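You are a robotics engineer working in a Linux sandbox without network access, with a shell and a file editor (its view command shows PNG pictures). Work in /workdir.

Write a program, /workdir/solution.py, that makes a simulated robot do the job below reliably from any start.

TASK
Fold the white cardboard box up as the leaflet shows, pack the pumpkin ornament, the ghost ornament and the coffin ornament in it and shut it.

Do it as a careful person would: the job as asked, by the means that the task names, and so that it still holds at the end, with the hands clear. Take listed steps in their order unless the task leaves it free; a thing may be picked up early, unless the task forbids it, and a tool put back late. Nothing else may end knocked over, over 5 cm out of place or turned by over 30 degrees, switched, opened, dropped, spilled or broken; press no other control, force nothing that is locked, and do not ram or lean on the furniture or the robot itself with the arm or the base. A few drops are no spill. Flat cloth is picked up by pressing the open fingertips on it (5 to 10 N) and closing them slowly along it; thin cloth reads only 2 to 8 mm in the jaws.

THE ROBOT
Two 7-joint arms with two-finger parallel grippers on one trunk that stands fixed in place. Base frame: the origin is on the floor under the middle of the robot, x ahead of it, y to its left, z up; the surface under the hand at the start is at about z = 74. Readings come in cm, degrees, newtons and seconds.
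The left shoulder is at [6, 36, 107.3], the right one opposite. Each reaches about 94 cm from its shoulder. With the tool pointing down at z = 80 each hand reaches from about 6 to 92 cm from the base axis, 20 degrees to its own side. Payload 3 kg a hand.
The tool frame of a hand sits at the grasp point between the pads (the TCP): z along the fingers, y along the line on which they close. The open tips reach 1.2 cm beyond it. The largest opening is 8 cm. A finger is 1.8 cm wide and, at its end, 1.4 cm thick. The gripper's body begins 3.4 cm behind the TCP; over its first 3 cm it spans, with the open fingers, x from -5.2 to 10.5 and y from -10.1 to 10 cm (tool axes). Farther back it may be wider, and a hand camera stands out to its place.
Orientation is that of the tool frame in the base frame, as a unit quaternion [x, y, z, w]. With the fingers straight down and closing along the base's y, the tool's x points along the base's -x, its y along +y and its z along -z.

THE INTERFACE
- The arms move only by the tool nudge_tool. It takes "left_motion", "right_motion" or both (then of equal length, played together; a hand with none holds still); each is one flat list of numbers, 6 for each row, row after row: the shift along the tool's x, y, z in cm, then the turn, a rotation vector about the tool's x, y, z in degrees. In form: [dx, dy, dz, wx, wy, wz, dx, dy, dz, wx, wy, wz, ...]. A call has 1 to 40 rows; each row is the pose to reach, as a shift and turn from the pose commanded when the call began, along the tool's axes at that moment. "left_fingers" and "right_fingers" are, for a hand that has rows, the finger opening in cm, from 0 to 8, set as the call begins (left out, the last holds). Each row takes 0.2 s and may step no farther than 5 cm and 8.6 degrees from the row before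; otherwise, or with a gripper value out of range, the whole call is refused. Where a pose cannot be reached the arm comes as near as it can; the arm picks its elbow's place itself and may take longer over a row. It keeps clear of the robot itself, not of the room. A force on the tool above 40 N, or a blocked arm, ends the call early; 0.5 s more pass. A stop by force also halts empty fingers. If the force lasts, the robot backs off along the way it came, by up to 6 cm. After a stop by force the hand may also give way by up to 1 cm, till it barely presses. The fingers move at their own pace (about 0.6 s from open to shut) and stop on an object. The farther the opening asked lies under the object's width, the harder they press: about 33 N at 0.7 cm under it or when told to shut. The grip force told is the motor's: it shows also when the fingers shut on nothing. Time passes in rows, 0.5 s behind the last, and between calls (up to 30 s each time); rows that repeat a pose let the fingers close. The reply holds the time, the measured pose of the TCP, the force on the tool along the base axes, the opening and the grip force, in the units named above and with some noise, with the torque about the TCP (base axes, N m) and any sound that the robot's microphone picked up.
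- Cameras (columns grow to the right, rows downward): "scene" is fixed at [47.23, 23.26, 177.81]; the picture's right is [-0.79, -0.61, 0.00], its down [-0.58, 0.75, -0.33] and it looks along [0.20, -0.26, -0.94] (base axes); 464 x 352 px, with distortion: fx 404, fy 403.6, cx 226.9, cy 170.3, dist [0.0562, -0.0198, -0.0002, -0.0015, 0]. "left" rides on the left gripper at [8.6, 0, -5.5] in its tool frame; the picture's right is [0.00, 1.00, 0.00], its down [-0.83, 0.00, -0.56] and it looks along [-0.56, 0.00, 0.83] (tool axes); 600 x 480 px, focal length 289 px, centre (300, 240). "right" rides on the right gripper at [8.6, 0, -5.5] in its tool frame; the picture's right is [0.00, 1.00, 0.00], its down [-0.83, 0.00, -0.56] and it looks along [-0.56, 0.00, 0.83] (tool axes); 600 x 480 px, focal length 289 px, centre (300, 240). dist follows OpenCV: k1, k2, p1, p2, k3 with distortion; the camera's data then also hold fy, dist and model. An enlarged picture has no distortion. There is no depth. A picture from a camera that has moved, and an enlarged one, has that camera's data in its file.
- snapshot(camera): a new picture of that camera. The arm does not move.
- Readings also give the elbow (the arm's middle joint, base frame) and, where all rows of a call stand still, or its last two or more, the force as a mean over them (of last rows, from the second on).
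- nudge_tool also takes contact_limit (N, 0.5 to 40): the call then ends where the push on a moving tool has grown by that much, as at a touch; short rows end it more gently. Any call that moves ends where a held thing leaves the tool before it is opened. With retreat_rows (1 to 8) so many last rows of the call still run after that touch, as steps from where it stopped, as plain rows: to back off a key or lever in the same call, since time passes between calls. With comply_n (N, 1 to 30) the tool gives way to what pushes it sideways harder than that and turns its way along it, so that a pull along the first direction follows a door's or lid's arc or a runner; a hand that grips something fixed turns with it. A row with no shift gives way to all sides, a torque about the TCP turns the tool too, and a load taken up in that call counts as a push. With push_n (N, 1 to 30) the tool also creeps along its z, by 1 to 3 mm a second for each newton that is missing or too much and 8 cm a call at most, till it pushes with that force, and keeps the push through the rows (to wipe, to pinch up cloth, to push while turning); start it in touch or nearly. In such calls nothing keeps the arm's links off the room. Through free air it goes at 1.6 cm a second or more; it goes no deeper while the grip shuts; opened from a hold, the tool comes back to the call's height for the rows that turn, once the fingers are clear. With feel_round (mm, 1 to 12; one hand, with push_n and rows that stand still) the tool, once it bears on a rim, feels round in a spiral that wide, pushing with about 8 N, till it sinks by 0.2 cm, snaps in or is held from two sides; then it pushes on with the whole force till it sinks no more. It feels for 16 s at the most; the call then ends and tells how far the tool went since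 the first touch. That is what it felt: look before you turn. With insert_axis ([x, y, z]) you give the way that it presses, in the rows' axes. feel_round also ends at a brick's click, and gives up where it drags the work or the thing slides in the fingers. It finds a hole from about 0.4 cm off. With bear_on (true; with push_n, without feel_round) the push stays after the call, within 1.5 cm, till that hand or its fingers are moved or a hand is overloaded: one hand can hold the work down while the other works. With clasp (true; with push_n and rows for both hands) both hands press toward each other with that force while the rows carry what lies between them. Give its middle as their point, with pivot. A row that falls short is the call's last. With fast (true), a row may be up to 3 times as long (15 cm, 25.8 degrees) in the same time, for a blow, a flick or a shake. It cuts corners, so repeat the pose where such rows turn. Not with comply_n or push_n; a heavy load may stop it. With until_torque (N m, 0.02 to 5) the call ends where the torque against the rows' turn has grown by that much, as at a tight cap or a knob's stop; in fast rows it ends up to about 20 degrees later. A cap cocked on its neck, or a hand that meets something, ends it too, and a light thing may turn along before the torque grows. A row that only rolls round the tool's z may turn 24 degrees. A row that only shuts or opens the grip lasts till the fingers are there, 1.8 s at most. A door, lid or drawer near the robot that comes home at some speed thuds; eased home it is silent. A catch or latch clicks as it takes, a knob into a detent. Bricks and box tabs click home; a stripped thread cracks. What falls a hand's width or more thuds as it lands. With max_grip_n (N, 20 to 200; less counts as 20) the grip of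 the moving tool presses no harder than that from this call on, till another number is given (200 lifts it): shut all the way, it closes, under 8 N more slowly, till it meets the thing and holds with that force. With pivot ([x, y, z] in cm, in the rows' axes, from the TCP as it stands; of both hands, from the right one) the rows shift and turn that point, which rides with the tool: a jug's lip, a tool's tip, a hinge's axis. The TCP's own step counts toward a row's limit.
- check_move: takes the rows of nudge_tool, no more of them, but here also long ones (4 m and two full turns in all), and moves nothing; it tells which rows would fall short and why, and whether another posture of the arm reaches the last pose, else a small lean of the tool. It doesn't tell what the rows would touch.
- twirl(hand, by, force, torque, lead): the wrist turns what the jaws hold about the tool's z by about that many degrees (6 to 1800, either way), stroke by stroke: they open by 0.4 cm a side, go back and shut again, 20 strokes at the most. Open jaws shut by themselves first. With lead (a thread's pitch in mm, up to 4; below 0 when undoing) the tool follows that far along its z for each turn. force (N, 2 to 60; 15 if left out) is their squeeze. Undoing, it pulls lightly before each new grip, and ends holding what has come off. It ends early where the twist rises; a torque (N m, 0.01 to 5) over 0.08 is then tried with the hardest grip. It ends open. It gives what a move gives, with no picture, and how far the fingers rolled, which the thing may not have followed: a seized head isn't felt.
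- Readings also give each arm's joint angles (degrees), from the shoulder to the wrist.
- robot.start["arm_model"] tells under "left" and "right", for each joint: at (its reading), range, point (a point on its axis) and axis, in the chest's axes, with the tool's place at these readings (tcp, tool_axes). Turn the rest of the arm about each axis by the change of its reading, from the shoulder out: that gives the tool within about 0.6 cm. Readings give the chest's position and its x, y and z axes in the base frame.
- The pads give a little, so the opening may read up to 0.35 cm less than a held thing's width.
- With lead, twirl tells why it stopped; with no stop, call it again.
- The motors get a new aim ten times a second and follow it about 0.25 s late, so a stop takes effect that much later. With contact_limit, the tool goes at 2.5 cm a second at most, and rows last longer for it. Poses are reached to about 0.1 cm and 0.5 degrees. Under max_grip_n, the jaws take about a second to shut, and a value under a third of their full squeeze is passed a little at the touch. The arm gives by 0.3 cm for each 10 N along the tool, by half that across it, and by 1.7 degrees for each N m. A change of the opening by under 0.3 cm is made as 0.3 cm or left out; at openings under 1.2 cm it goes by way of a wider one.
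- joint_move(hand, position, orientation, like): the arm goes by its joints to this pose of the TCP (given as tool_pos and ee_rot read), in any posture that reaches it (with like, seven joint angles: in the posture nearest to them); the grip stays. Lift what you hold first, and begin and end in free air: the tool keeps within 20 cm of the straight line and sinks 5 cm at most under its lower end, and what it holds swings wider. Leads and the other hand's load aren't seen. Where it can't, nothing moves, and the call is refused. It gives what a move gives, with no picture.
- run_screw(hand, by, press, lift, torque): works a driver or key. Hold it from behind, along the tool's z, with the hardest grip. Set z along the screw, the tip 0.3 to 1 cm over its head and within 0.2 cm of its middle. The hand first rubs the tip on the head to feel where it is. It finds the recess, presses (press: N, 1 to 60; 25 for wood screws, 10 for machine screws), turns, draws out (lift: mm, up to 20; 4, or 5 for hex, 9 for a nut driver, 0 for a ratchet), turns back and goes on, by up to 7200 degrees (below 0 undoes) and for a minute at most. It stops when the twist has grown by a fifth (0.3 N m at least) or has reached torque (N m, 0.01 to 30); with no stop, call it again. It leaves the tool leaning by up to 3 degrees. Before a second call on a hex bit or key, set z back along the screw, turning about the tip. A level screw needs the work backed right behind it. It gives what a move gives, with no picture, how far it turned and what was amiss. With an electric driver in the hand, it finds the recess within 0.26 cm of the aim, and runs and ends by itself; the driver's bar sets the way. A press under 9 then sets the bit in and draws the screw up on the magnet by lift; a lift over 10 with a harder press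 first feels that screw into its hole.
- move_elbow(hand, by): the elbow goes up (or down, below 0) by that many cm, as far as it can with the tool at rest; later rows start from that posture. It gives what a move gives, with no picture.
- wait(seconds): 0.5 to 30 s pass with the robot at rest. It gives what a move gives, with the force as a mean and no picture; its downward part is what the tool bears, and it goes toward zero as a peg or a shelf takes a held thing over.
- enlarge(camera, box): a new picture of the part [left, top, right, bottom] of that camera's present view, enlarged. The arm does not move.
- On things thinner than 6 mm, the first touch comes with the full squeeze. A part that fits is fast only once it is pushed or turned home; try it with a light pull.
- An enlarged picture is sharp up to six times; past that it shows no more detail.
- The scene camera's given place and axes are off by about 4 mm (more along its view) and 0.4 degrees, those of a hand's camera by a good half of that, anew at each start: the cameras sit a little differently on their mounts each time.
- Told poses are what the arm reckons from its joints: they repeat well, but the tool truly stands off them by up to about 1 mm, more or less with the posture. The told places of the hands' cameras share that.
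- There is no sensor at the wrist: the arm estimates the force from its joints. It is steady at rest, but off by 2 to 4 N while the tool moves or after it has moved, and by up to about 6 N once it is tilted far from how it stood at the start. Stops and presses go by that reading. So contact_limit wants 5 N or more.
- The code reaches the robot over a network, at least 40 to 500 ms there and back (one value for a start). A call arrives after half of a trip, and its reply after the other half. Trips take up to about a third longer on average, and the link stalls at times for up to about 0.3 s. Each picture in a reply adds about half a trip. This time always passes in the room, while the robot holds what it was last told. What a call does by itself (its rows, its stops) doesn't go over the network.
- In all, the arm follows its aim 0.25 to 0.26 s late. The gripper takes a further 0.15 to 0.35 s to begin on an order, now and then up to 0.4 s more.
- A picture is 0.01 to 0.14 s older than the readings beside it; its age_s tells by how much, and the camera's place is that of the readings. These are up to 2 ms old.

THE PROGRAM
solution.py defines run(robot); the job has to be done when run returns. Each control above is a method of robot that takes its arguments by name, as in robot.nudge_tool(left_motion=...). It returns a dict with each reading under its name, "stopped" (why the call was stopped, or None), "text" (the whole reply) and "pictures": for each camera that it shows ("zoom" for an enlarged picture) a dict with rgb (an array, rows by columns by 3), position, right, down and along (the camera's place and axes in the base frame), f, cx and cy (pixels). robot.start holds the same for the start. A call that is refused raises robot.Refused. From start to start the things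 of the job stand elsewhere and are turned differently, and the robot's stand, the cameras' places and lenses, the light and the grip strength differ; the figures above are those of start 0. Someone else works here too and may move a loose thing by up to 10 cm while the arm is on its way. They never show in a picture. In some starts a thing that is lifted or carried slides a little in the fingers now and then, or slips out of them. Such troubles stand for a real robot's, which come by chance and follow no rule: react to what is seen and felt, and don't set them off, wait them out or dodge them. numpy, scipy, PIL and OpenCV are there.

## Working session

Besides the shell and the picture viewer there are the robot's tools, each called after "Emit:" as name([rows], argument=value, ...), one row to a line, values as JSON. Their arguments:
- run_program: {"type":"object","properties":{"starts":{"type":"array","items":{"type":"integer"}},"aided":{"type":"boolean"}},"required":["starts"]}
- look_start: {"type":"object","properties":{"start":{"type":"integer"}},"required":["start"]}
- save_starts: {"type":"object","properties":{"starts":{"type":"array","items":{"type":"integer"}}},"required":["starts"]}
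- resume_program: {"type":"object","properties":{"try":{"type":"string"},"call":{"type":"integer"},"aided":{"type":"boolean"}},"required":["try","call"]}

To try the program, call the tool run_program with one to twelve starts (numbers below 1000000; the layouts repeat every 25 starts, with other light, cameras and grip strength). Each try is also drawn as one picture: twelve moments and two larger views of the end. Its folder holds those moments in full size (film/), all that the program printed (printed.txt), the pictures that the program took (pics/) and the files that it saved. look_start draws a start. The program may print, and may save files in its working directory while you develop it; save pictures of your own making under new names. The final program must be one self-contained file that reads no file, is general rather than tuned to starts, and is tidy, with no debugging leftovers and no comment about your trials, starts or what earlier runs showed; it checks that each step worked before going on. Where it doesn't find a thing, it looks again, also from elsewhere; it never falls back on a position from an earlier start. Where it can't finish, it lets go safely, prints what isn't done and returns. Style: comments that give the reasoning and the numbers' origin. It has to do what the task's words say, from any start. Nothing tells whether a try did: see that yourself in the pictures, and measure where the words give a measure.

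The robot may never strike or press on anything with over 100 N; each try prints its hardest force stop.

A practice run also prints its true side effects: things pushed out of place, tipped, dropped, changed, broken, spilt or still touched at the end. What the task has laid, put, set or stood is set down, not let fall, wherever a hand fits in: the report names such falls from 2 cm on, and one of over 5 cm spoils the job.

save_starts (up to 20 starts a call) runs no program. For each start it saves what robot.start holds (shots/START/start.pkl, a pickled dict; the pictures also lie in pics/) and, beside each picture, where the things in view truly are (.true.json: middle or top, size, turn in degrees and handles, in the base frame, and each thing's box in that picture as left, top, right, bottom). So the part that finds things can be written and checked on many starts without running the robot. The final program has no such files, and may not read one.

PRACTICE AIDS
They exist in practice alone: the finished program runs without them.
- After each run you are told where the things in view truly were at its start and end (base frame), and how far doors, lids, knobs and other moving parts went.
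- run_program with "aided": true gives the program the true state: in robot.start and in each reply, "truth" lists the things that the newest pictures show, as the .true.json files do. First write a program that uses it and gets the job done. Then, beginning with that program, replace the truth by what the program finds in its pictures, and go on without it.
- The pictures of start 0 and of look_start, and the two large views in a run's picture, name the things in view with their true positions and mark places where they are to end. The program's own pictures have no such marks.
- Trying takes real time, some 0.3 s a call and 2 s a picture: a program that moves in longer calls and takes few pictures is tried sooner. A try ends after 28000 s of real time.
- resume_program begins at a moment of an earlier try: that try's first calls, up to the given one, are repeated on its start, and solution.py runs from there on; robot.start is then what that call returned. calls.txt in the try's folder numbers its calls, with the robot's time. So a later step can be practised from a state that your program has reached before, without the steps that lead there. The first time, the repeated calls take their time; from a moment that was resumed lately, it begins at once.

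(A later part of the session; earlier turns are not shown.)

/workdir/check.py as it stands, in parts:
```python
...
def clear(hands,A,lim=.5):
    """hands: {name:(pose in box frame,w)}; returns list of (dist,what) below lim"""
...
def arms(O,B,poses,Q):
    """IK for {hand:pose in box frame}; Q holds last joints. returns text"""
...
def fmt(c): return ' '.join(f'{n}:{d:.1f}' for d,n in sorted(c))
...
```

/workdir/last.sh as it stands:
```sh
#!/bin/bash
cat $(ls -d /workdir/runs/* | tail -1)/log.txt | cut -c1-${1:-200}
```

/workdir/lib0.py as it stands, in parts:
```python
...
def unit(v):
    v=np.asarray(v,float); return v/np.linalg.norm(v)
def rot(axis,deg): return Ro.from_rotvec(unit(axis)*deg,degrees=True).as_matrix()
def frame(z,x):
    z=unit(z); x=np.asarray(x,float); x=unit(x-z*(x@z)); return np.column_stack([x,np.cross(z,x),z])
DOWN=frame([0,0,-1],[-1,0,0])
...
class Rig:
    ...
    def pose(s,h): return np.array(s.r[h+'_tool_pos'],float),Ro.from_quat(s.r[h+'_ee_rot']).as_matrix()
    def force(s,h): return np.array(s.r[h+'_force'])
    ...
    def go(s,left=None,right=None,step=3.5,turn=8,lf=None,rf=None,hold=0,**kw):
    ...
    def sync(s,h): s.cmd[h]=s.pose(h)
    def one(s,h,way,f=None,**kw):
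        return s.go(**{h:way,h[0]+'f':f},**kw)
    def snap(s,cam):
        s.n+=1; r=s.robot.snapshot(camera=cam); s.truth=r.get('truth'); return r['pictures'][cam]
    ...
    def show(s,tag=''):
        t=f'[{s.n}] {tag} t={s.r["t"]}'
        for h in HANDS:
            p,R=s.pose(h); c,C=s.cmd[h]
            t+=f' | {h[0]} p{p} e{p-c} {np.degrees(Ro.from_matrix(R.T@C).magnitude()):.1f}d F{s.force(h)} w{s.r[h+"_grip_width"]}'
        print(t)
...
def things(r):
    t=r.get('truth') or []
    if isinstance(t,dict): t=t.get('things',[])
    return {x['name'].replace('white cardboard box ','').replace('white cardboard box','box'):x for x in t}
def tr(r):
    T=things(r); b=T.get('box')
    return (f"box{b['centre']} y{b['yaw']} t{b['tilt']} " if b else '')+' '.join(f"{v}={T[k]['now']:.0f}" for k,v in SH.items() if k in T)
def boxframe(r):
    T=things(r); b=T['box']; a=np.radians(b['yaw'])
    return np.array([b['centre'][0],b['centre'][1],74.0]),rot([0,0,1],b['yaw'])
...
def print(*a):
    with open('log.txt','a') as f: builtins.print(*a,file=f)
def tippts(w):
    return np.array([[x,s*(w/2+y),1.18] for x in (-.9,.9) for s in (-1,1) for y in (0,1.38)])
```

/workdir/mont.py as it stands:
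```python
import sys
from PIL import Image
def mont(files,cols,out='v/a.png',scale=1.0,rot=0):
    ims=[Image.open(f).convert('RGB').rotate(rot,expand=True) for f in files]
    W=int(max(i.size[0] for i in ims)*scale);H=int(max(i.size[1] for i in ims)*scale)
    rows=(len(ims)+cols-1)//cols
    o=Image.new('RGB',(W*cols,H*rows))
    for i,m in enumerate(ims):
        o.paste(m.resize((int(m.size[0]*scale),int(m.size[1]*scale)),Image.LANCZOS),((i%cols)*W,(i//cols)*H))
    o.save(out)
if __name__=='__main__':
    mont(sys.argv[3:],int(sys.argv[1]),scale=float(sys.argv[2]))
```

```bash
cd /workdir && cat > e8.py <<'E'
def run(robot):
    g=Rig(robot)
    O,B=boxframe(g.r)
    W=lambda p:O+B@np.array(p,float)
    RL=B@rot([1,0,0],-45)@frame([0,0,-1],[0,-1,0])
    def S(t,h='right'):
        T=things(g.r)
        print(t,'F',g.force(h),'e',g.pose(h)[0]-g.cmd[h][0],'box',T['box']['centre'],T['box']['yaw'],T['box']['tilt'],'LS',T['left side']['now'] if 'left side' in T else None)
    g.go(left=[(W([3.5,3,10]),RL),(W([3.5,3,2.5]),RL)],lf=5)
    g.go(left=[(W([3.5,3,1.9]),RL)],step=.4)
    g.go(left=[g.cmd['left']],hold=10,push_n=25,bear_on=True,insert_axis=list(RL.T@[0,0,-1])); g.show()
    O,B=boxframe(g.r)
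    R=rot([1,0,0],10)@frame([0,0,-1],[-1,0,0])
    tp=tippts(0)@R.T; low=tp[:,2].min()
    def L(x,z,y=1): return (W([x-.9,y,z-low]),B@R)
    g.go(right=[L(-14,8),L(-13.3,1)],rf=0)
    g.go(right=[L(-13.,.0)],step=.3); S('down')
    g.go(right=[L(-12.6,.0)],step=.3); S('near')
    g.go(right=[g.cmd['right']],hold=10,push_n=12,insert_axis=list(R.T@[1,0,0])); S('pushed'); g.show()
    def arc(th): return (-12.6+4.9*(1-np.cos(np.radians(th))),4.9*np.sin(np.radians(th))-max(0,th-35)*.02)
    for a,b in ((0,6),(6,12),(12,20),(20,30),(30,45),(45,60),(60,75)):
        g.go(right=[L(*arc(t)) for t in np.arange(a+1,b+1)][::-2][::-1],hold=1); S(f' th{b}')
    x,z=arc(75)
    g.go(right=[L(x-3,z-.5)],step=.5,hold=2); S('released')
    g.r=robot.wait(seconds=15); S('wait')
    g.go(right=[L(x-5,12)])
    p,Q=g.cmd['left']; g.go(left=[(p+[0,0,1],Q)],step=.3); g.sync('left'); g.go(left=[(p+[0,12,14],Q)]); S('free')
E
cat lib0.py e8.py > solution.py
```

```text
(no output)
```

Emit:
resume_program(try="006_start13", call=10, aided=true)

```text
start 13: the program ran to its end; ended at 73 s after 19 calls; force stops 0; side effects: none; picture: runs/017_start13/film.png
truly, at the start (base frame, cm): white cardboard box middle [71.7, 7.2, 74.1], turned 1.0 degrees; pumpkin ornament middle [60.6, -19.1, 75.8], turned -83.0 degrees; white cardboard box inside top [71.7, 7.4, 74.3], turned 1.0 degrees; ghost ornament middle [69.2, -18.1, 75.8], turned -83.0 degrees; coffin ornament middle [77.9, -17.0, 75.8], turned -83.0 degrees; white cardboard box left back ear middle [61.5, 17.7, 74.1], turned to 0.0 degrees (shut 90.0, open 0.0); ornament board middle [69.2, -18.1, 74.4], turned -83.0 degrees; white cardboard box left lid wing middle [62.4, 28.2, 74.1], turned to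 0.0 degrees (shut 90.0, open 0.0); white cardboard box left side middle [61.6, 7.1, 74.1], turned to -0.0 degrees (shut 90.0, open 0.0); white cardboard box back wall middle [71.6, 17.9, 74.1], turned to -0.0 degrees (shut 90.0, open 0.0); white cardboard box lid middle [71.5, 28.0, 74.1], turned to 0.0 degrees (shut 90.0, open 0.0); white cardboard box left front ear middle [61.7, -3.6, 74.1], turned to -0.0 degrees (shut 90.0, open 0.0); pumpkin lid middle [78.6, -36.5, 77.7], turned -90.0 degrees; white cardboard box inner wall middle [71.8, -8.9, 74.1], turned to 0.0 degrees (shut 90.0, open 0.0); white cardboard box wall top middle [71.8, -6.2, 74.1], turned to -0.0 degrees (shut 90.0, open 0.0); white cardboard box front wall middle [71.8, -3.4, 74.1], turned to -0.0 degrees (shut 90.0, open 0.0)
truly, at the end (base frame, cm): white cardboard box middle [67.8, 8.4, 74.2], turned -1.0 degrees; pumpkin ornament middle [60.6, -19.1, 75.8], turned -83.0 degrees; white cardboard box inside top [67.8, 8.5, 74.3], turned -1.0 degrees; ghost ornament middle [69.2, -18.1, 75.8], turned -83.0 degrees; coffin ornament middle [77.9, -17.0, 75.8], turned -83.0 degrees; white cardboard box left side middle [58.2, 8.5, 75.6], turned to 36.7 degrees (shut 90.0, open 0.0); white cardboard box left back ear middle [58.4, 19.1, 75.6], turned to 0.0 degrees (shut 90.0, open 0.0); white cardboard box back wall middle [68.0, 19.0, 74.2], turned to 0.0 degrees (shut 90.0, open 0.0); white cardboard box lid middle [68.1, 29.1, 74.2], turned to -0.0 degrees (shut 90.0, open 0.0); white cardboard box left front ear middle [58.0, -2.2, 75.6], turned to 0.0 degrees (shut 90.0, open 0.0); white cardboard box right back ear middle [78.1, 18.8, 74.2], turned to 0.0 degrees (shut 90.0, open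 0.0); white cardboard box right lid wing middle [77.2, 29.3, 74.2], turned to 0.0 degrees (shut 90.0, open 0.0); white cardboard box left lid wing middle [59.0, 29.6, 74.2], turned to 0.0 degrees (shut 90.0, open 0.0); white cardboard box lid flap middle [68.3, 38.7, 74.1], turned to 0.0 degrees (shut 90.0, open 0.0); white cardboard box front wall middle [67.6, -2.2, 74.2], turned to 0.0 degrees (shut 90.0, open 0.0); white cardboard box right side middle [77.9, 8.2, 74.2], turned to 0.0 degrees (shut 90.0, open 0.0)
truly, parts that move: white cardboard box left back ear turns from 90 (shut) to 0 (open) degrees: 0 at the start, 0 to 0 on the way, 0 at the end; white cardboard box left lid wing turns from 90 (shut) to 0 (open) degrees: 0 at the start, 0 to 0 on the way, 0 at the end; white cardboard box left side turns from 90 (shut) to 0 (open) degrees: -0 at the start, -0 to 75.4 on the way, 36.7 at the end; white cardboard box back wall turns from 90 (shut) to 0 (open) degrees: -0 at the start, -0 to -0 on the way, 0 at the end; white cardboard box lid turns from 90 (shut) to 0 (open) degrees: 0 at the start, 0 to 0 on the way, -0 at the end; white cardboard box left front ear turns from 90 (shut) to 0 (open) degrees: -0 at the start, -0 to -0 on the way, 0 at the end; white cardboard box inner wall turns from 90 (shut) to 0 (open) degrees: 0 at the start, 0 to 0 on the way, -0 at the end; white cardboard box wall top turns from 90 (shut) to 0 (open) degrees: -0 at the start, -0 to -0 on the way, -0 at the end
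```

```bash
cd /workdir && ./last.sh
```

```text
[3]  t=24.8 | l p[71.22 11.29 75.67] e[ 0.07  0.05 -0.23] 0.4d F[-8.1  5.2 24.5] w4.99 | r p[ 54.91 -30.   100.09] e[-0.07  0.    0.04] 0.0d F[1.1 0.1 0.2] w8.01
down F [0.3 1.6 2.9] e [ 0.02 -0.01 -0.  ] box [67.7, 8.3, 74.1] -1.0 0 LS 0.0
near F [-1.7 -0.6  3.5] e [ 0.02 -0.03 -0.01] box [67.7, 8.3, 74.1] -1.0 0 LS 0.0
pushed F [-10.4  -0.3   6.1] e [0.34 0.12 0.02] box [68.0, 8.3, 74.1] -1.0 0 LS 0.0
[7]  t=35.2 | l p[71.5  11.38 75.67] e[ 0.35  0.14 -0.23] 0.4d F[ 0.6  2.5 24.4] w4.99 | r p[54.56  9.66 75.42] e[0.34 0.12 0.02] 0.5d F[-10.4  -0.3   6.1] w0.0
 th6 F [-10.   -1.1   0. ] e [ 0.36  0.08 -0.31] box [68.0, 8.3, 74.1] -1.0 0 LS 1.8
 th12 F [-8.   0.6 -1.7] e [ 0.4   0.08 -0.28] box [68.0, 8.3, 74.1] -1.0 0 LS 7.2
 th20 F [-7.9 -0.1 -1.4] e [ 0.38  0.08 -0.39] box [68.1, 8.3, 74.1] -1.0 0 LS 13.7
 th30 F [-8.4  0.4  0. ] e [ 0.3   0.08 -0.35] box [68.1, 8.3, 74.1] -1.0 0 LS 23.9
 th45 F [-12.   -0.3   3.6] e [ 0.37  0.09 -0.04] box [68.1, 8.3, 74.1] -1.0 0 LS 40.4
 th60 F [-12.1  -3.1  12.2] e [0.47 0.1  0.37] box [68.1, 8.3, 74.1] -1.0 0 LS 57.3
 th75 F [-6.9 -1.4 16.9] e [0.7  0.11 0.76] box [68.1, 8.3, 74.1] -1.0 0 LS 75.4
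released F [ 1.2 -0.4  1. ] e [ 0.81 -0.05 -0.1 ] box [68.1, 8.3, 74.1] -1.0 0 LS 36.7
wait F [ 1.1 -0.4  1.1] e [ 0.81 -0.05 -0.1 ] box [68.1, 8.3, 74.1] -1.0 0 LS 36.7
free F [ 0.2 -0.4  1.1] e [ 0.94 -0.06 -0.12] box [67.8, 8.4, 74.2] -1.0 0 LS 36.7
```

```bash
cd /workdir && cat runs/017_start13/calls.txt | cut -c1-150 | tail -22
```

```text
8 14.4 s nudge_tool
9 16.4 s nudge_tool
10 16.6 s snapshot
11 20.7 s nudge_tool
12 21.8 s nudge_tool
13 24.8 s nudge_tool
14 28.8 s nudge_tool
15 31.1 s nudge_tool
16 32.2 s nudge_tool
17 35.2 s nudge_tool
18 36.7 s nudge_tool
19 38.3 s nudge_tool
20 40.1 s nudge_tool
21 42.1 s nudge_tool
22 44.6 s nudge_tool
23 47.2 s nudge_tool
24 49.7 s nudge_tool
25 52.3 s nudge_tool
26 68.0 s wait
27 69.4 s nudge_tool
28 71.0 s nudge_tool
29 73.0 s nudge_tool
```

View /workdir/runs/017_start13/film.png

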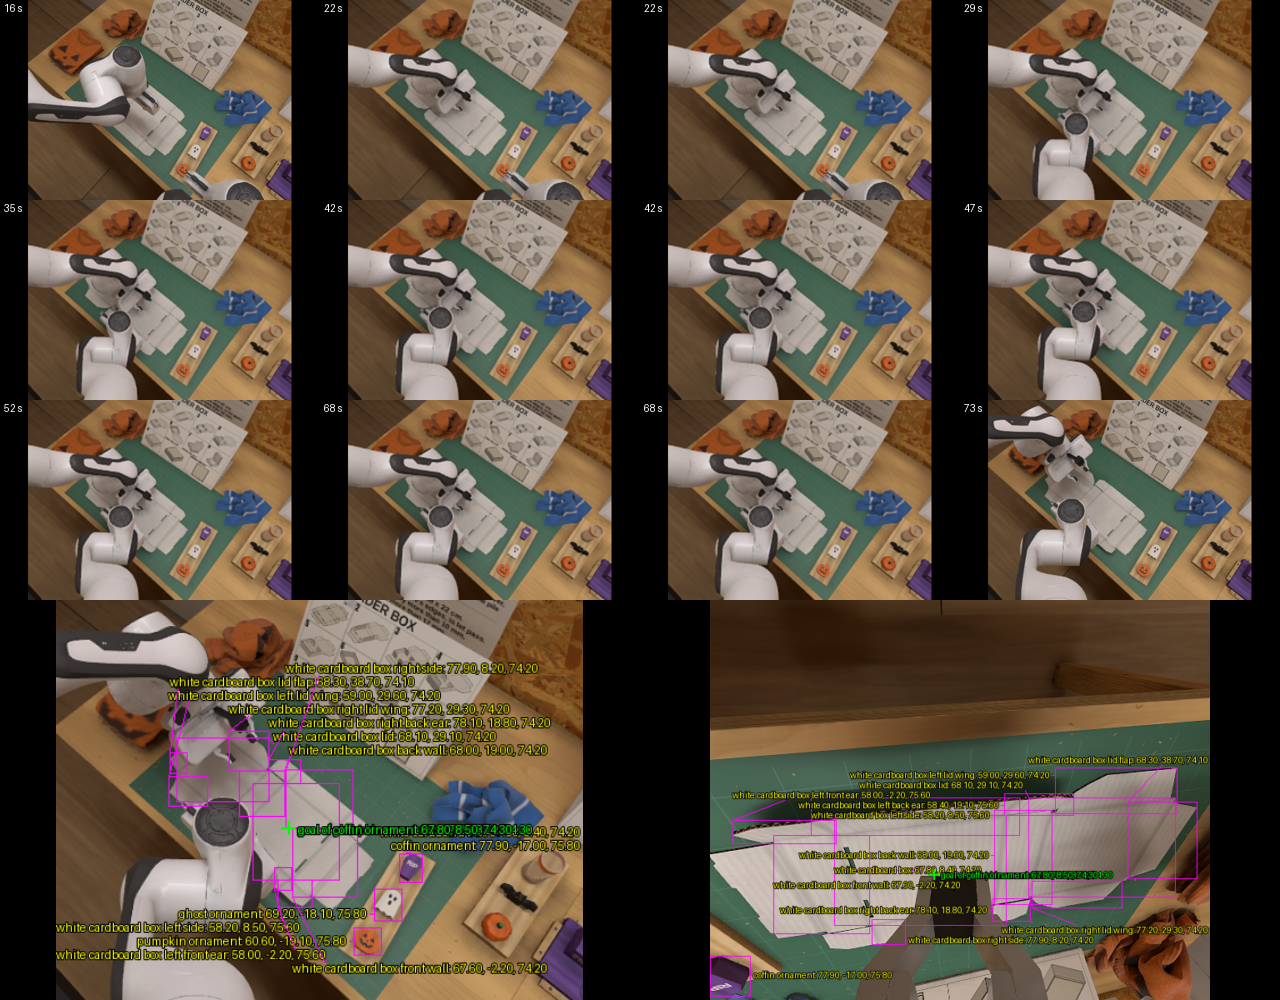

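```bash
cd /workdir && cat > e9.py <<'E'
def run(robot):
    g=Rig(robot)
    O,B=boxframe(g.r)
    W=lambda p:O+B@np.array(p,float)
    RL=B@rot([1,0,0],-45)@frame([0,0,-1],[0,-1,0])
    def S(t,h='right'):
        T=things(g.r)
        print(t,'F',g.force(h),'box',T['box']['centre'],T['box']['yaw'],T['box']['tilt'],'LS',T['left side']['now'] if 'left side' in T else None)
    g.go(left=[(W([5.5,3,10]),RL),(W([5.5,3,2.5]),RL)],lf=2)
    g.go(left=[(W([5.5,3,1.9]),RL)],step=.4)
    g.go(left=[g.cmd['left']],hold=10,push_n=25,bear_on=True,insert_axis=list(RL.T@[0,0,-1])); g.show()
    O,B=boxframe(g.r)
    R=rot([1,0,0],10)@frame([0,0,-1],[-1,0,0])
    tp=tippts(0)@R.T; low=tp[:,2].min()
    def L(x,z,y=-1): return (W([x-.9,y,z-low]),B@R)
    def at(th):
        c,s=np.cos(np.radians(th)),np.sin(np.radians(th))
        if th<=90: return L(-7.65-4.9*c-.14*s,min(3.8,4.9*s-1))
        return L(-7.65-3.8*c-.14*s,3.8*s-.14*c)
    g.go(right=[L(-14,8),L(-13,1.8)],rf=0)
    def cycle(th,wait=0):
        a=things(g.r)['left side']['now']; a0=min(a-10,80)
        g.go(right=[at(t) for t in np.linspace(a0,th,int((th-a0)/4)+1)],hold=2); S(f'th{th}')
        if wait:
            g.r=robot.wait(seconds=wait); S(' held')
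        g.go(right=[at(t) for t in np.linspace(th,30,int((th-30)/6)+1)],hold=2); S('   released')
    cycle(60);cycle(75);cycle(75,25);cycle(90);cycle(90);cycle(105);cycle(120);cycle(135);cycle(150)
    g.r=robot.wait(seconds=25); S(' later')
E
cat lib0.py e9.py > solution.py
```

```text
(no output)
```

Emit:
resume_program(try="017_start13", call=29, aided=true)

```text
start 13: the program ran to its end; ended at 205 s after 24 calls; force stops 0; side effects: order box is still touched; order box right side is still touched; picture: runs/018_start13/film.png
truly, at the start (base frame, cm): white cardboard box middle [71.7, 7.2, 74.1], turned 1.0 degrees; pumpkin ornament middle [60.6, -19.1, 75.8], turned -83.0 degrees; white cardboard box inside top [71.7, 7.4, 74.3], turned 1.0 degrees; ghost ornament middle [69.2, -18.1, 75.8], turned -83.0 degrees; coffin ornament middle [77.9, -17.0, 75.8], turned -83.0 degrees; white cardboard box left back ear middle [61.5, 17.7, 74.1], turned to 0.0 degrees (shut 90.0, open 0.0); ornament board middle [69.2, -18.1, 74.4], turned -83.0 degrees; white cardboard box left lid wing middle [62.4, 28.2, 74.1], turned to 0.0 degrees (shut 90.0, open 0.0); white cardboard box left side middle [61.6, 7.1, 74.1], turned to -0.0 degrees (shut 90.0, open 0.0); white cardboard box back wall middle [71.6, 17.9, 74.1], turned to -0.0 degrees (shut 90.0, open 0.0); white cardboard box lid middle [71.5, 28.0, 74.1], turned to 0.0 degrees (shut 90.0, open 0.0); white cardboard box left front ear middle [61.7, -3.6, 74.1], turned to -0.0 degrees (shut 90.0, open 0.0); pumpkin lid middle [78.6, -36.5, 77.7], turned -90.0 degrees; white cardboard box inner wall middle [71.8, -8.9, 74.1], turned to 0.0 degrees (shut 90.0, open 0.0); white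 cardboard box wall top middle [71.8, -6.2, 74.1], turned to -0.0 degrees (shut 90.0, open 0.0); white cardboard box front wall middle [71.8, -3.4, 74.1], turned to -0.0 degrees (shut 90.0, open 0.0)
truly, at the end (base frame, cm): white cardboard box middle [68.3, 8.4, 74.1], turned 0.0 degrees; pumpkin ornament middle [60.6, -19.1, 75.8], turned -83.0 degrees; white cardboard box inside top [68.3, 8.5, 74.3], turned 0.0 degrees; ghost ornament middle [69.2, -18.1, 75.8], turned -83.0 degrees; coffin ornament middle [77.9, -17.0, 75.8], turned -83.0 degrees; white cardboard box left side middle [60.0, 8.4, 76.5], turned to 74.0 degrees (shut 90.0, open 0.0); white cardboard box right side middle [78.4, 8.3, 74.2], turned to 0.0 degrees (shut 90.0, open 0.0); white cardboard box right back ear middle [78.4, 18.9, 74.2], turned to 0.1 degrees (shut 90.0, open 0.0); white cardboard box back wall middle [68.3, 19.0, 74.2], turned to 0.0 degrees (shut 90.0, open 0.0); white cardboard box left front ear middle [59.9, -2.4, 76.5], turned to 0.0 degrees (shut 90.0, open 0.0); white cardboard box left back ear middle [60.0, 19.0, 76.5], turned to 0.0 degrees (shut 90.0, open 0.0); white cardboard box right front ear middle [78.4, -2.4, 74.2], turned to 0.0 degrees (shut 90.0, open 0.0); white cardboard box front wall middle [68.3, -2.3, 74.2], turned to 0.0 degrees (shut 90.0, open 0.0); white cardboard box wall top middle [68.2, -5.1, 74.2], turned to -0.0 degrees (shut 90.0, open 0.0); white cardboard box right lid wing middle [77.5, 29.4, 74.2], turned to 0.0 degrees (shut 90.0, open 0.0); white cardboard box lid middle [68.4, 29.1, 74.2], turned to -0.0 degrees (shut 90.0, open 0.0)
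truly, parts that move: white cardboard box left back ear turns from 90 (shut) to 0 (open) degrees: 0 at the start, 0 to 0 on the way, 0 at the end; white cardboard box left lid wing turns from 90 (shut) to 0 (open) degrees: 0 at the start, 0 to 0 on the way, 0 at the end; white cardboard box left side turns from 90 (shut) to 0 (open) degrees: -0 at the start, -0 to 129.9 on the way, 74 at the end; white cardboard box back wall turns from 90 (shut) to 0 (open) degrees: -0 at the start, -0 to -0 on the way, 0 at the end; white cardboard box lid turns from 90 (shut) to 0 (open) degrees: 0 at the start, 0 to 0 on the way, -0 at the end; white cardboard box left front ear turns from 90 (shut) to 0 (open) degrees: -0 at the start, -0 to -0 on the way, 0 at the end; white cardboard box inner wall turns from 90 (shut) to 0 (open) degrees: 0 at the start, 0 to 0 on the way, -0 at the end; white cardboard box wall top turns from 90 (shut) to 0 (open) degrees: -0 at the start, -0 to -0 on the way, -0 at the end
```

```bash
cd /workdir && ./last.sh
```

```text
[3]  t=79.2 | l p[73.45 11.36 75.67] e[ 0.1   0.06 -0.23] 0.4d F[-7.8  5.4 26.3] w2.0 | r p[53.68  9.52 87.34] e[-0.1   0.04  0.06] 0.2d F[0.3 0.  0.4] w0.0
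th60 F [-1.9  0.   1.2] box [67.9, 8.4, 74.1] -1.0 0 LS 59.1
   released F [1.2 2.  1.1] box [67.9, 8.4, 74.1] -1.0 0 LS 36.7
th75 F [-2.9  1.   2.1] box [67.9, 8.4, 74.1] -1.0 0 LS 72.4
   released F [ 1.4 -0.7  1.3] box [68.0, 8.4, 74.1] -1.0 0 LS 38.0
th75 F [-3.1 -0.5  2.6] box [68.0, 8.4, 74.1] -1.0 0 LS 72.8
 held F [-2.3 -0.5  1.9] box [68.1, 8.3, 74.1] -1.0 0 LS 72.1
   released F [0.4 0.3 0.7] box [68.1, 8.3, 74.1] -1.0 0 LS 40.3
th90 F [-2.9 -0.2  2.9] box [68.1, 8.3, 74.1] -1.0 0 LS 86.6
   released F [1.1 0.4 0.3] box [68.1, 8.3, 74.1] -1.0 0 LS 45.0
th90 F [-3.7  0.7  1.9] box [68.1, 8.3, 74.1] -1.0 0 LS 86.2
   released F [-0.3  0.2  0.2] box [68.1, 8.3, 74.1] -1.0 0 LS 46.9
th105 F [-3.5 -0.6  0.9] box [68.1, 8.3, 74.1] -1.0 0 LS 100.0
   released F [ 0.6 -0.3  1.2] box [68.1, 8.3, 74.1] -1.0 0 LS 52.7
th120 F [-3.5  0.4  2.4] box [68.1, 8.3, 74.1] -1.0 0 LS 114.1
   released F [-0.4 -0.1  0.4] box [68.1, 8.3, 74.1] -1.0 0 LS 60.2
th135 F [-4.3 -1.2  3.7] box [68.1, 8.3, 74.1] -1.0 0 LS 129.3
   released F [-0.2 -0.8  0.6] box [68.1, 8.3, 74.1] -1.0 0 LS 69.3
th150 F [-18.5   0.2  16.3] box [68.3, 8.4, 74.1] 0.0 0 LS 129.9
   released F [ 0.6 -0.5  0.1] box [68.3, 8.4, 74.1] 0.0 0 LS 74.0
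 later F [ 0.6 -0.5  0. ] box [68.3, 8.4, 74.1] 0.0 0 LS 74.0
```

```bash
cd /workdir
python3 - <<'E'
s=open('e9.py').read()
a=s.index("    g.go(left=[(W([5.5,3,10])"); b=s.index("    O,B=boxframe(g.r)\n    R=rot")
s=s[:a]+s[b:]
s=s.replace("    g.go(right=[L(-14,8),L(-13,1.8)],rf=0)\n","")
s=s[:s.index("    cycle(60)")]+"""    for i in range(4): cycle(134)
    cycle(134,30); cycle(134,30); cycle(134)
    cycle(145);cycle(145,10)
"""
s=s.replace("np.linspace(th,30,int((th-30)/6)+1)","np.linspace(th,55,int((th-55)/6)+1)")
s=s.replace("S(f'th{th}')","S(f'th{th} t={g.r[\"t\"]}')")
open('e10.py','w').write(s)
E
cat lib0.py e10.py > solution.py; tail -3 runs/018_start13/calls.txt
```

```text
51 173.7 s nudge_tool
52 179.0 s nudge_tool
53 204.8 s wait
```

Emit:
resume_program(try="018_start13", call=52, aided=true)

```text
start 13: the program ran to its end; ended at 330 s after 21 calls; force stops 0; side effects: order box is still touched; order box right side is still touched; picture: runs/019_start13/film.png
truly, at the start (base frame, cm): white cardboard box middle [71.7, 7.2, 74.1], turned 1.0 degrees; pumpkin ornament middle [60.6, -19.1, 75.8], turned -83.0 degrees; white cardboard box inside top [71.7, 7.4, 74.3], turned 1.0 degrees; ghost ornament middle [69.2, -18.1, 75.8], turned -83.0 degrees; coffin ornament middle [77.9, -17.0, 75.8], turned -83.0 degrees; white cardboard box left back ear middle [61.5, 17.7, 74.1], turned to 0.0 degrees (shut 90.0, open 0.0); ornament board middle [69.2, -18.1, 74.4], turned -83.0 degrees; white cardboard box left lid wing middle [62.4, 28.2, 74.1], turned to 0.0 degrees (shut 90.0, open 0.0); white cardboard box left side middle [61.6, 7.1, 74.1], turned to -0.0 degrees (shut 90.0, open 0.0); white cardboard box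 back wall middle [71.6, 17.9, 74.1], turned to -0.0 degrees (shut 90.0, open 0.0); white cardboard box lid middle [71.5, 28.0, 74.1], turned to 0.0 degrees (shut 90.0, open 0.0); white cardboard box left front ear middle [61.7, -3.6, 74.1], turned to -0.0 degrees (shut 90.0, open 0.0); pumpkin lid middle [78.6, -36.5, 77.7], turned -90.0 degrees; white cardboard box inner wall middle [71.8, -8.9, 74.1], turned to 0.0 degrees (shut 90.0, open 0.0); white cardboard box wall top middle [71.8, -6.2, 74.1], turned to -0.0 degrees (shut 90.0, open 0.0); white cardboard box front wall middle [71.8, -3.4, 74.1], turned to -0.0 degrees (shut 90.0, open 0.0)
truly, at the end (base frame, cm): white cardboard box middle [68.4, 8.3, 74.1], turned 0.0 degrees; pumpkin ornament middle [60.6, -19.1, 75.8], turned -83.0 degrees; white cardboard box inside top [68.4, 8.5, 74.3], turned 0.0 degrees; ghost ornament middle [69.2, -18.1, 75.8], turned -83.0 degrees; coffin ornament middle [77.9, -17.0, 75.8], turned -83.0 degrees; white cardboard box left side middle [60.5, 8.3, 76.6], turned to 84.0 degrees (shut 90.0, open 0.0); white cardboard box right side middle [78.5, 8.4, 74.2], turned to 0.0 degrees (shut 90.0, open 0.0); white cardboard box right back ear middle [78.4, 19.0, 74.2], turned to 0.0 degrees (shut 90.0, open 0.0); white cardboard box back wall middle [68.3, 19.0, 74.2], turned to 0.0 degrees (shut 90.0, open 0.0); white cardboard box left front ear middle [60.4, -2.4, 76.6], turned to -1.3 degrees (shut 90.0, open 0.0); white cardboard box left back ear middle [60.4, 18.9, 76.6], turned to -1.3 degrees (shut 90.0, open 0.0); white cardboard box right front ear middle [78.5, -2.4, 74.2], turned to 0.0 degrees (shut 90.0, open 0.0); white cardboard box front wall middle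 [68.4, -2.3, 74.2], turned to 0.0 degrees (shut 90.0, open 0.0); white cardboard box wall top middle [68.4, -5.1, 74.2], turned to -0.0 degrees (shut 90.0, open 0.0); white cardboard box right lid wing middle [77.4, 29.4, 74.2], turned to 0.0 degrees (shut 90.0, open 0.0); white cardboard box lid middle [68.3, 29.1, 74.2], turned to -0.0 degrees (shut 90.0, open 0.0)
truly, parts that move: white cardboard box left back ear turns from 90 (shut) to 0 (open) degrees: 0 at the start, -13.2 to 0 on the way, -1.3 at the end; white cardboard box left lid wing turns from 90 (shut) to 0 (open) degrees: 0 at the start, 0 to 0 on the way, 0 at the end; white cardboard box left side turns from 90 (shut) to 0 (open) degrees: -0 at the start, -0 to 140.9 on the way, 84 at the end; white cardboard box back wall turns from 90 (shut) to 0 (open) degrees: -0 at the start, -0 to -0 on the way, 0 at the end; white cardboard box lid turns from 90 (shut) to 0 (open) degrees: 0 at the start, 0 to 0 on the way, -0 at the end; white cardboard box left front ear turns from 90 (shut) to 0 (open) degrees: -0 at the start, -13.2 to -0 on the way, -1.3 at the end; white cardboard box inner wall turns from 90 (shut) to 0 (open) degrees: 0 at the start, 0 to 0 on the way, -0 at the end; white cardboard box wall top turns from 90 (shut) to 0 (open) degrees: -0 at the start, -0 to -0 on the way, -0 at the end
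```

```bash
cd /workdir && ./last.sh
```

```text
th134 t=183.8 F [-5.9 -0.4  5.5] box [68.3, 8.4, 74.1] 0.0 0 LS 129.9
   released F [ 0.6 -0.9  0.1] box [68.3, 8.4, 74.1] 0.0 0 LS 75.4
th134 t=192.5 F [-7.   0.6  4.1] box [68.3, 8.4, 74.1] 0.0 0 LS 129.9
   released F [ 0.4 -0.5  1.2] box [68.3, 8.4, 74.1] 0.0 0 LS 76.2
th134 t=201.0 F [-7.  0.  5.] box [68.3, 8.4, 74.1] 0.0 0 LS 129.9
   released F [ 0.2 -0.8  0.6] box [68.3, 8.4, 74.1] 0.0 0 LS 76.6
th134 t=209.5 F [-7.4  0.6  6.2] box [68.3, 8.4, 74.1] 0.0 0 LS 130.0
   released F [ 0.9 -0.2 -0.2] box [68.3, 8.4, 74.1] 0.0 0 LS 76.8
th134 t=218.0 F [-7.5 -1.1  5.4] box [68.3, 8.4, 74.1] 0.0 0 LS 130.0
 held F [-6.9 -1.1  5. ] box [68.4, 8.4, 74.1] 0.0 0 LS 130.0
   released F [ 1.   0.3 -0.3] box [68.3, 8.4, 74.1] 0.0 0 LS 77.2
th134 t=257.3 F [-3.7  0.2  5.5] box [68.3, 8.4, 74.1] 0.0 0 LS 130.0
 held F [-3.4  0.2  5. ] box [68.4, 8.3, 74.1] 0.0 0 LS 130.1
   released F [ 0.8 -0.4  0.1] box [68.4, 8.3, 74.1] 0.0 0 LS 77.2
th134 t=296.6 F [-6.7  0.1  6. ] box [68.4, 8.3, 74.1] 0.0 0 LS 130.2
   released F [ 0.3 -1.   0.2] box [68.3, 8.3, 74.1] 0.0 0 LS 77.2
th145 t=305.7 F [-5.3  1.2  7.7] box [68.3, 8.3, 74.1] 0.0 0 LS 140.0
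   released F [ 0.3 -1.  -0.1] box [68.3, 8.3, 74.1] 0.0 0 LS 80.2
th145 t=315.0 F [-7.5 -2.   5.7] box [68.3, 8.3, 74.1] 0.0 0 LS 140.4
 held F [-6.6 -1.5  5.2] box [68.4, 8.3, 74.1] 0.0 0 LS 140.9
   released F [-0.8  0.6 -0.2] box [68.4, 8.3, 74.1] 0.0 0 LS 84.0
```

```bash
cd /workdir
ls v pics runs/004_start0/pics runs/005_start0/pics runs/003_start0/pics | head -120
```

```text
pics:

runs/003_start0/pics:
000_left.json
000_left.png
000_right.json
000_right.png
000_scene.json
000_scene.png
001_zoom.json
001_zoom.png
002_zoom.json
002_zoom.png
003_zoom.json
003_zoom.png
004_zoom.json
004_zoom.png
005_zoom.json
005_zoom.png
006_zoom.json
006_zoom.png

runs/004_start0/pics:
000_left.json
000_left.png
000_right.json
000_right.png
000_scene.json
000_scene.png
002_left.json
002_left.png
003_zoom.json
003_zoom.png
004_zoom.json
004_zoom.png
005_zoom.json
005_zoom.png
006_zoom.json
006_zoom.png
007_zoom.json
007_zoom.png
008_zoom.json
008_zoom.png
009_zoom.json
009_zoom.png
010_zoom.json
010_zoom.png
011_zoom.json
011_zoom.png

runs/005_start0/pics:
000_left.json
000_left.png
000_right.json
000_right.png
000_scene.json
000_scene.png
002_left.json
002_left.png
003_zoom.json
003_zoom.png
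004_zoom.json
004_zoom.png
008_left.json
008_left.png
009_zoom.json
009_zoom.png
010_zoom.json
010_zoom.png
013_left.json
013_left.png
014_zoom.json
014_zoom.png
015_zoom.json
015_zoom.png
018_left.json
018_left.png
019_zoom.json
019_zoom.png
020_zoom.json
020_zoom.png
022_left.json
022_left.png
023_zoom.json
023_zoom.png
024_zoom.json
024_zoom.png

v:
a.png
b.png
```

```bash
cd /workdir && python3 mont.py 3 0.8 runs/003_start0/pics/00[1-6]_zoom.png
```

```text
(no output)
```

View /workdir/v/a.png

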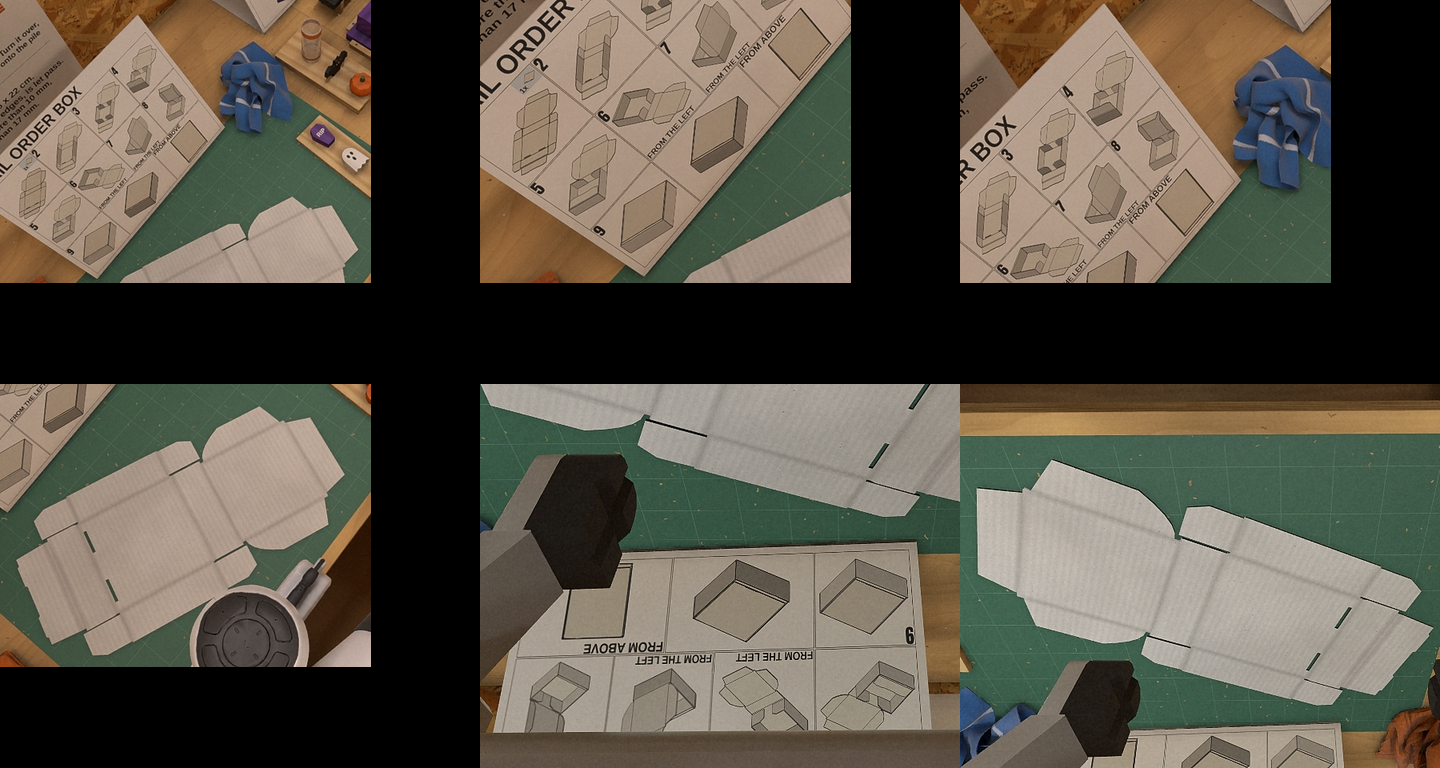

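```bash
cd /workdir
cat > o2.py <<'E'
from check import *
import builtins; print=builtins.print
def post(lean,tw):
    tw=np.array([*tw,0.]); s,c=np.sin(np.radians(lean)),np.cos(np.radians(lean))
    return frame(-tw*s+[0,0,-c],-tw*c+[0,0,s])
def low(R,u,v,z): return np.array([u,v,z])-R@[-.9,0,1.18],R
def world(O,m,pose):
    M=np.diag([1,m,1.]); p,R=pose; return O+M@p,frame(M@R[:,2],M@R[:,0])
def reach(O,m,F=None,B=None,Q=None):
    hs={('right' if m>0 else 'left'):F,('left' if m>0 else 'right'):B}
    return arms(np.zeros(3),np.eye(3),{h:world(O,m,p) for h,p in hs.items() if p is not None},Q)
if __name__=='__main__':
  H=low(post(45,(0,1)),0,11.8,.28)
  for m,O in ((1,np.array([61,9.5,74])),(-1,np.array([61,22,74])),(-1,np.array([61,12,74]))):
    Q={}
    for lean in (30,38):
      R=post(lean,(0,-1))
      for sg in (-1,1):
        for th,u,z in ((0,14.5,0),(90,9.17,3.9),(152,3.3,2.56)):
            P=low(R,sg*u,6.5,z); A={'LS':th if sg<0 else 90,'RS':th if sg>0 else 0}
            print(m,lean,sg,th,reach(O,m,P,H,Q),fmt([c for c in clear({'F':(P,0),'B':(H,0)},A,.9) if 'tip' not in c[1]]) if m>0 else '')
E
python3 o2.py
```

```text
1 30 -1 0 r:ok(j7:29) l:ok(j4:58) arm 16.1 wrist|l6 
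1 30 -1 90 r:ok(j7:24) l:ok(j4:58) arm 13.4 wrist|l6 F.fin+|LS:0.4 B.body|lbe:0.9
1 30 -1 152 r:ok(j7:23) l:ok(j4:58) arm 12.3 wrist|l6 F.cam|B.cam:0.8
1 30 1 0 r:FAIL2.2(j4:6) l:ok(j4:58) arm 13.1 wrist|wrist B.body|lbe:0.9
1 30 1 90 r:ok(j7:4) l:ok(j4:58) arm 11.9 wrist|wrist F.fin-|RS:0.4 B.body|lbe:0.9 B.body|rbe:0.9
1 30 1 152 r:ok(j7:3) l:ok(j4:58) arm 12.5 wrist|l6 F.cam|B.cam:0.8 B.body|lbe:0.9
1 38 -1 0 r:ok(j7:7) l:ok(j4:58) arm 18.5 wrist|l6 
1 38 -1 90 r:ok(j7:7) l:ok(j4:58) arm 15.7 wrist|l6 F.fin+|LS:0.3 F.block|LS:0.7 B.body|lbe:0.9
1 38 -1 152 r:ok(j7:9) l:ok(j4:58) arm 14.7 wrist|l6 F.cam|B.cam:0.8
1 38 1 0 r:FAIL1.5(j4:8) l:ok(j4:58) arm 14.9 wrist|wrist B.body|lbe:0.9
1 38 1 90 r:ok(j7:9) l:ok(j4:58) arm 13.9 wrist|wrist F.fin-|RS:0.3 F.block|RS:0.7 B.body|lbe:0.9 B.body|rbe:0.9
1 38 1 152 r:ok(j7:8) l:ok(j4:58) arm 14.8 wrist|wrist F.cam|B.cam:0.8 B.body|lbe:0.9
-1 30 -1 0 l:ok(j4:35) r:ok(j2:44) arm 8.0 wrist|wrist 
-1 30 -1 90 l:ok(j4:39) r:ok(j2:44) arm 7.8 wrist|wrist 
-1 30 -1 152 l:ok(j4:50) r:ok(j2:44) arm 6.2 wrist|wrist 
-1 30 1 0 l:ok(j2:43) r:ok(j2:44) arm 11.2 wrist|wrist 
-1 30 1 90 l:ok(j7:51) r:ok(j2:44) arm 9.0 wrist|wrist 
-1 30 1 152 l:ok(j7:57) r:ok(j2:44) arm 6.7 wrist|wrist 
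-1 38 -1 0 l:ok(j4:35) r:ok(j2:44) arm 10.2 wrist|wrist 
-1 38 -1 90 l:ok(j4:40) r:ok(j2:44) arm 9.9 wrist|wrist 
-1 38 -1 152 l:ok(j4:50) r:ok(j2:44) arm 8.9 wrist|wrist 
-1 38 1 0 l:ok(j2:41) r:ok(j2:44) arm 13.9 wrist|wrist 
-1 38 1 90 l:ok(j2:54) r:ok(j2:44) arm 11.7 wrist|wrist 
-1 38 1 152 l:ok(j2:59) r:ok(j2:44) arm 9.6 wrist|wrist 
-1 30 -1 0 l:ok(j6:41) r:ok(j2:51) arm 10.0 wrist|wrist 
-1 30 -1 90 l:ok(j4:46) r:ok(j2:51) arm 9.6 wrist|wrist 
-1 30 -1 152 l:ok(j7:53) r:ok(j2:51) arm 7.2 wrist|wrist 
-1 30 1 0 l:ok(j2:38) r:ok(j2:51) arm 9.9 wrist|wrist 
-1 30 1 90 l:ok(j7:41) r:ok(j2:51) arm 8.0 wrist|wrist 
-1 30 1 152 l:ok(j7:46) r:ok(j2:51) arm 6.6 wrist|wrist 
-1 38 -1 0 l:ok(j6:43) r:ok(j2:51) arm 10.9 wrist|wrist 
-1 38 -1 90 l:ok(j4:46) r:ok(j2:51) arm 10.7 wrist|wrist 
-1 38 -1 152 l:ok(j6:54) r:ok(j2:51) arm 9.1 wrist|wrist 
-1 38 1 0 l:ok(j2:37) r:ok(j2:51) arm 12.5 wrist|wrist 
-1 38 1 90 l:ok(j7:48) r:ok(j2:51) arm 10.6 wrist|wrist 
-1 38 1 152 l:ok(j2:54) r:ok(j2:51) arm 9.1 wrist|wrist 
```

```bash
cd /workdir && cat > lib1.py <<'E'
UP=np.array([0,0,1.]); T=.28
def sind(a): return np.sin(np.radians(a))
def cosd(a): return np.cos(np.radians(a))
def steps(a,b,d): return np.linspace(a,b,max(1,int(np.ceil(abs(b-a)/d)))+1)[1:]
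def post(lean,toward):
    t=unit(toward); return frame(-t*sind(lean)-UP*cosd(lean),-t*cosd(lean)+UP*sind(lean))
def low(R,p,w=0):
    """tool pose whose lowest fingertip edge is centred on p"""
    pts=tippts(w)@R.T; k=pts[:,2]<pts[:,2].min()+.02
    return np.asarray(p,float)-pts[k].mean(0),R
class Box:
    """u across the box (away from the robot), v toward the lid"""
    def __init__(s,O,yaw):
        s.O=np.array([O[0],O[1],74.]); s.yaw=yaw; s.v=np.array([-sind(yaw),cosd(yaw),0]); s.u=np.cross(s.v,UP)
        s.m=1 if s.u[0]>0 else -1; s.u=s.u*s.m
        s.F,s.B=('right','left') if s.m>0 else ('left','right')
    def at(s,u,v,z): return s.O+s.u*u+s.v*v+UP*z
def truebox(r):
    Th=things(r); b=Th['box']; yaw=b['yaw']
    for k in ('left side','right side'):
        if k in Th and 'axis' in Th[k]:
            pass
    return Box(b['centre'],yaw)
PARK={'left':(np.array([45,45,104.]),DOWN),'right':(np.array([45,-30,104.]),DOWN)}
class Job(Rig):
    def S(s,t,h=None):
        print(f'[{s.n}] {t} t{s.r["t"]:.0f}',*([f'F{np.round(s.force(h),1)} e{np.round(s.pose(h)[0]-s.cmd[h][0],1)}'] if h else []),tr(s.r))
    def resync(s,h):
        s.one(h,[s.cmd[h]],hold=1); s.cmd[h]=(s.pose(h)[0],s.cmd[h][1])
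    def travel(s,h,pose,f=None,z=90):
        p,R=s.cmd[h]; q,Q=pose; way=[]
        if p[2]<z: way.append((np.array([p[0],p[1],z]),R))
        if q[2]<z: way.append((np.array([q[0],q[1],z]),Q))
        if f is not None and p[2]<z: s.one(h,way[:1]); way=way[1:]
        s.one(h,way+[pose],f=f)
    def press(s,h,R,p,force=25,w=0):
        s.travel(h,low(R,p+UP*1.2,w),f=w)
        s.one(h,[low(R,p+UP*.25,w)],step=.4)
        s.one(h,[s.cmd[h]],hold=9,push_n=force,bear_on=True,insert_axis=list(R.T@-UP))
    def release(s,h):
        p,R=s.cmd[h]; s.one(h,[(p+UP*1.5,R)],step=.4); s.resync(h)
    def lift(s,h,R,H,d,L,end=45,push=9):
        """friction lift of a flat panel: H on the mat under the hinge, d outward, L panel length"""
        b=(tippts(0)@R.T@-d).max()-(-d@R[:,2])*1.18
        P=lambda x,z: low(R,H+d*(x+b)+UP*z)
        s.travel(h,P(L+1,1.2),f=0)
        s.one(h,[P(L+.8,0),P(L+.05,0)],step=.3)
        s.one(h,[s.cmd[h]],hold=7,push_n=push,insert_axis=list(R.T@-d)); s.S('pushed',h)
        s.one(h,[P(L*cosd(a)+.05,L*sind(a)) for a in steps(0,end,12/L)],hold=1); s.S('lifted',h)
        s.one(h,[P(L+2,L*sind(end))],step=.6); s.resync(h); s.S('off',h)
        return P
    def overbend(s,h,P,L,goal,hold,start=12):
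        r=L-1.1
        def Q(a):
            if a<=90: return P(L*cosd(a)+.14*sind(a),max(.3,L*sind(a)-.95))
            return P(r*cosd(a)+.14*sind(a),.14+r*sind(a)-.14*cosd(a))
        zend=.14+L*sind(goal)-.14*cosd(goal); turn=180-np.degrees(np.arcsin(min(1,(zend-.28)/r)))
        way=[Q(a) for a in steps(start,turn,5)]+[P(x,zend) for x in steps(r*cosd(turn),L*cosd(goal)-.8,.4)]
        s.one(h,[P(L+1,max(.3,L*sind(start)-.95)),Q(start)],step=1)
        s.one(h,way,hold=2); s.S('bent',h)
        s.r=s.robot.wait(seconds=hold); s.S('held',h)
        n=sum(steps(start,turn,5)<75)
        s.one(h,way[n:][::-2]+[P(L*cosd(70)+1.5,r)],hold=1); s.S('rest',h)
    def side(s,box,sg):
        R=post(30,-box.v)
        P=s.lift(box.F,R,box.at(sg*7.65,6.5,0),box.u*sg,4.9)
        s.overbend(box.F,P,4.9,152,8)
    def carry(s,h,box,sg,goal):
        R=post(0,-box.v); p=box.at(sg*7.65,5,3.7)
        s.travel(h,(p+UP*3.5,R),f=4); s.one(h,[(p,R)],step=1)
        s.one(h,[(p,R)],f=0,hold=4); s.S('pinched',h); print(s.r[h+'_grip_width'],s.r[h+'_grasp_force'])
        Q=rot(UP,goal.yaw-box.yaw); q=goal.O+Q@(p-box.O)
        s.one(h,[(p+UP*.3,R),(q+UP*.3,Q@R),(q,Q@R)],step=1.2,turn=4,hold=1); s.S('carried',h)
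        s.one(h,[s.cmd[h]],f=4,hold=3); s.one(h,[(q+UP*5,Q@R)]); s.S('let go',h)
E
cat > e11.py <<'E'
def run(robot):
    g=Job(robot); box=truebox(g.r)
    g.press(box.B,post(45,box.v),box.at(0,11.8,T)); g.S('hold',box.B)
    g.side(box,-1)
    g.release(box.B); g.travel(box.B,PARK[box.B])
    g.carry(box.F,truebox(g.r),-1,Box((62,21.5),180))
    g.travel(box.F,(np.array([62,35,98.]),g.cmd[box.F][1])); g.snap('left')
E
cat lib0.py lib1.py e11.py > solution.py
```

```text
(no output)
```

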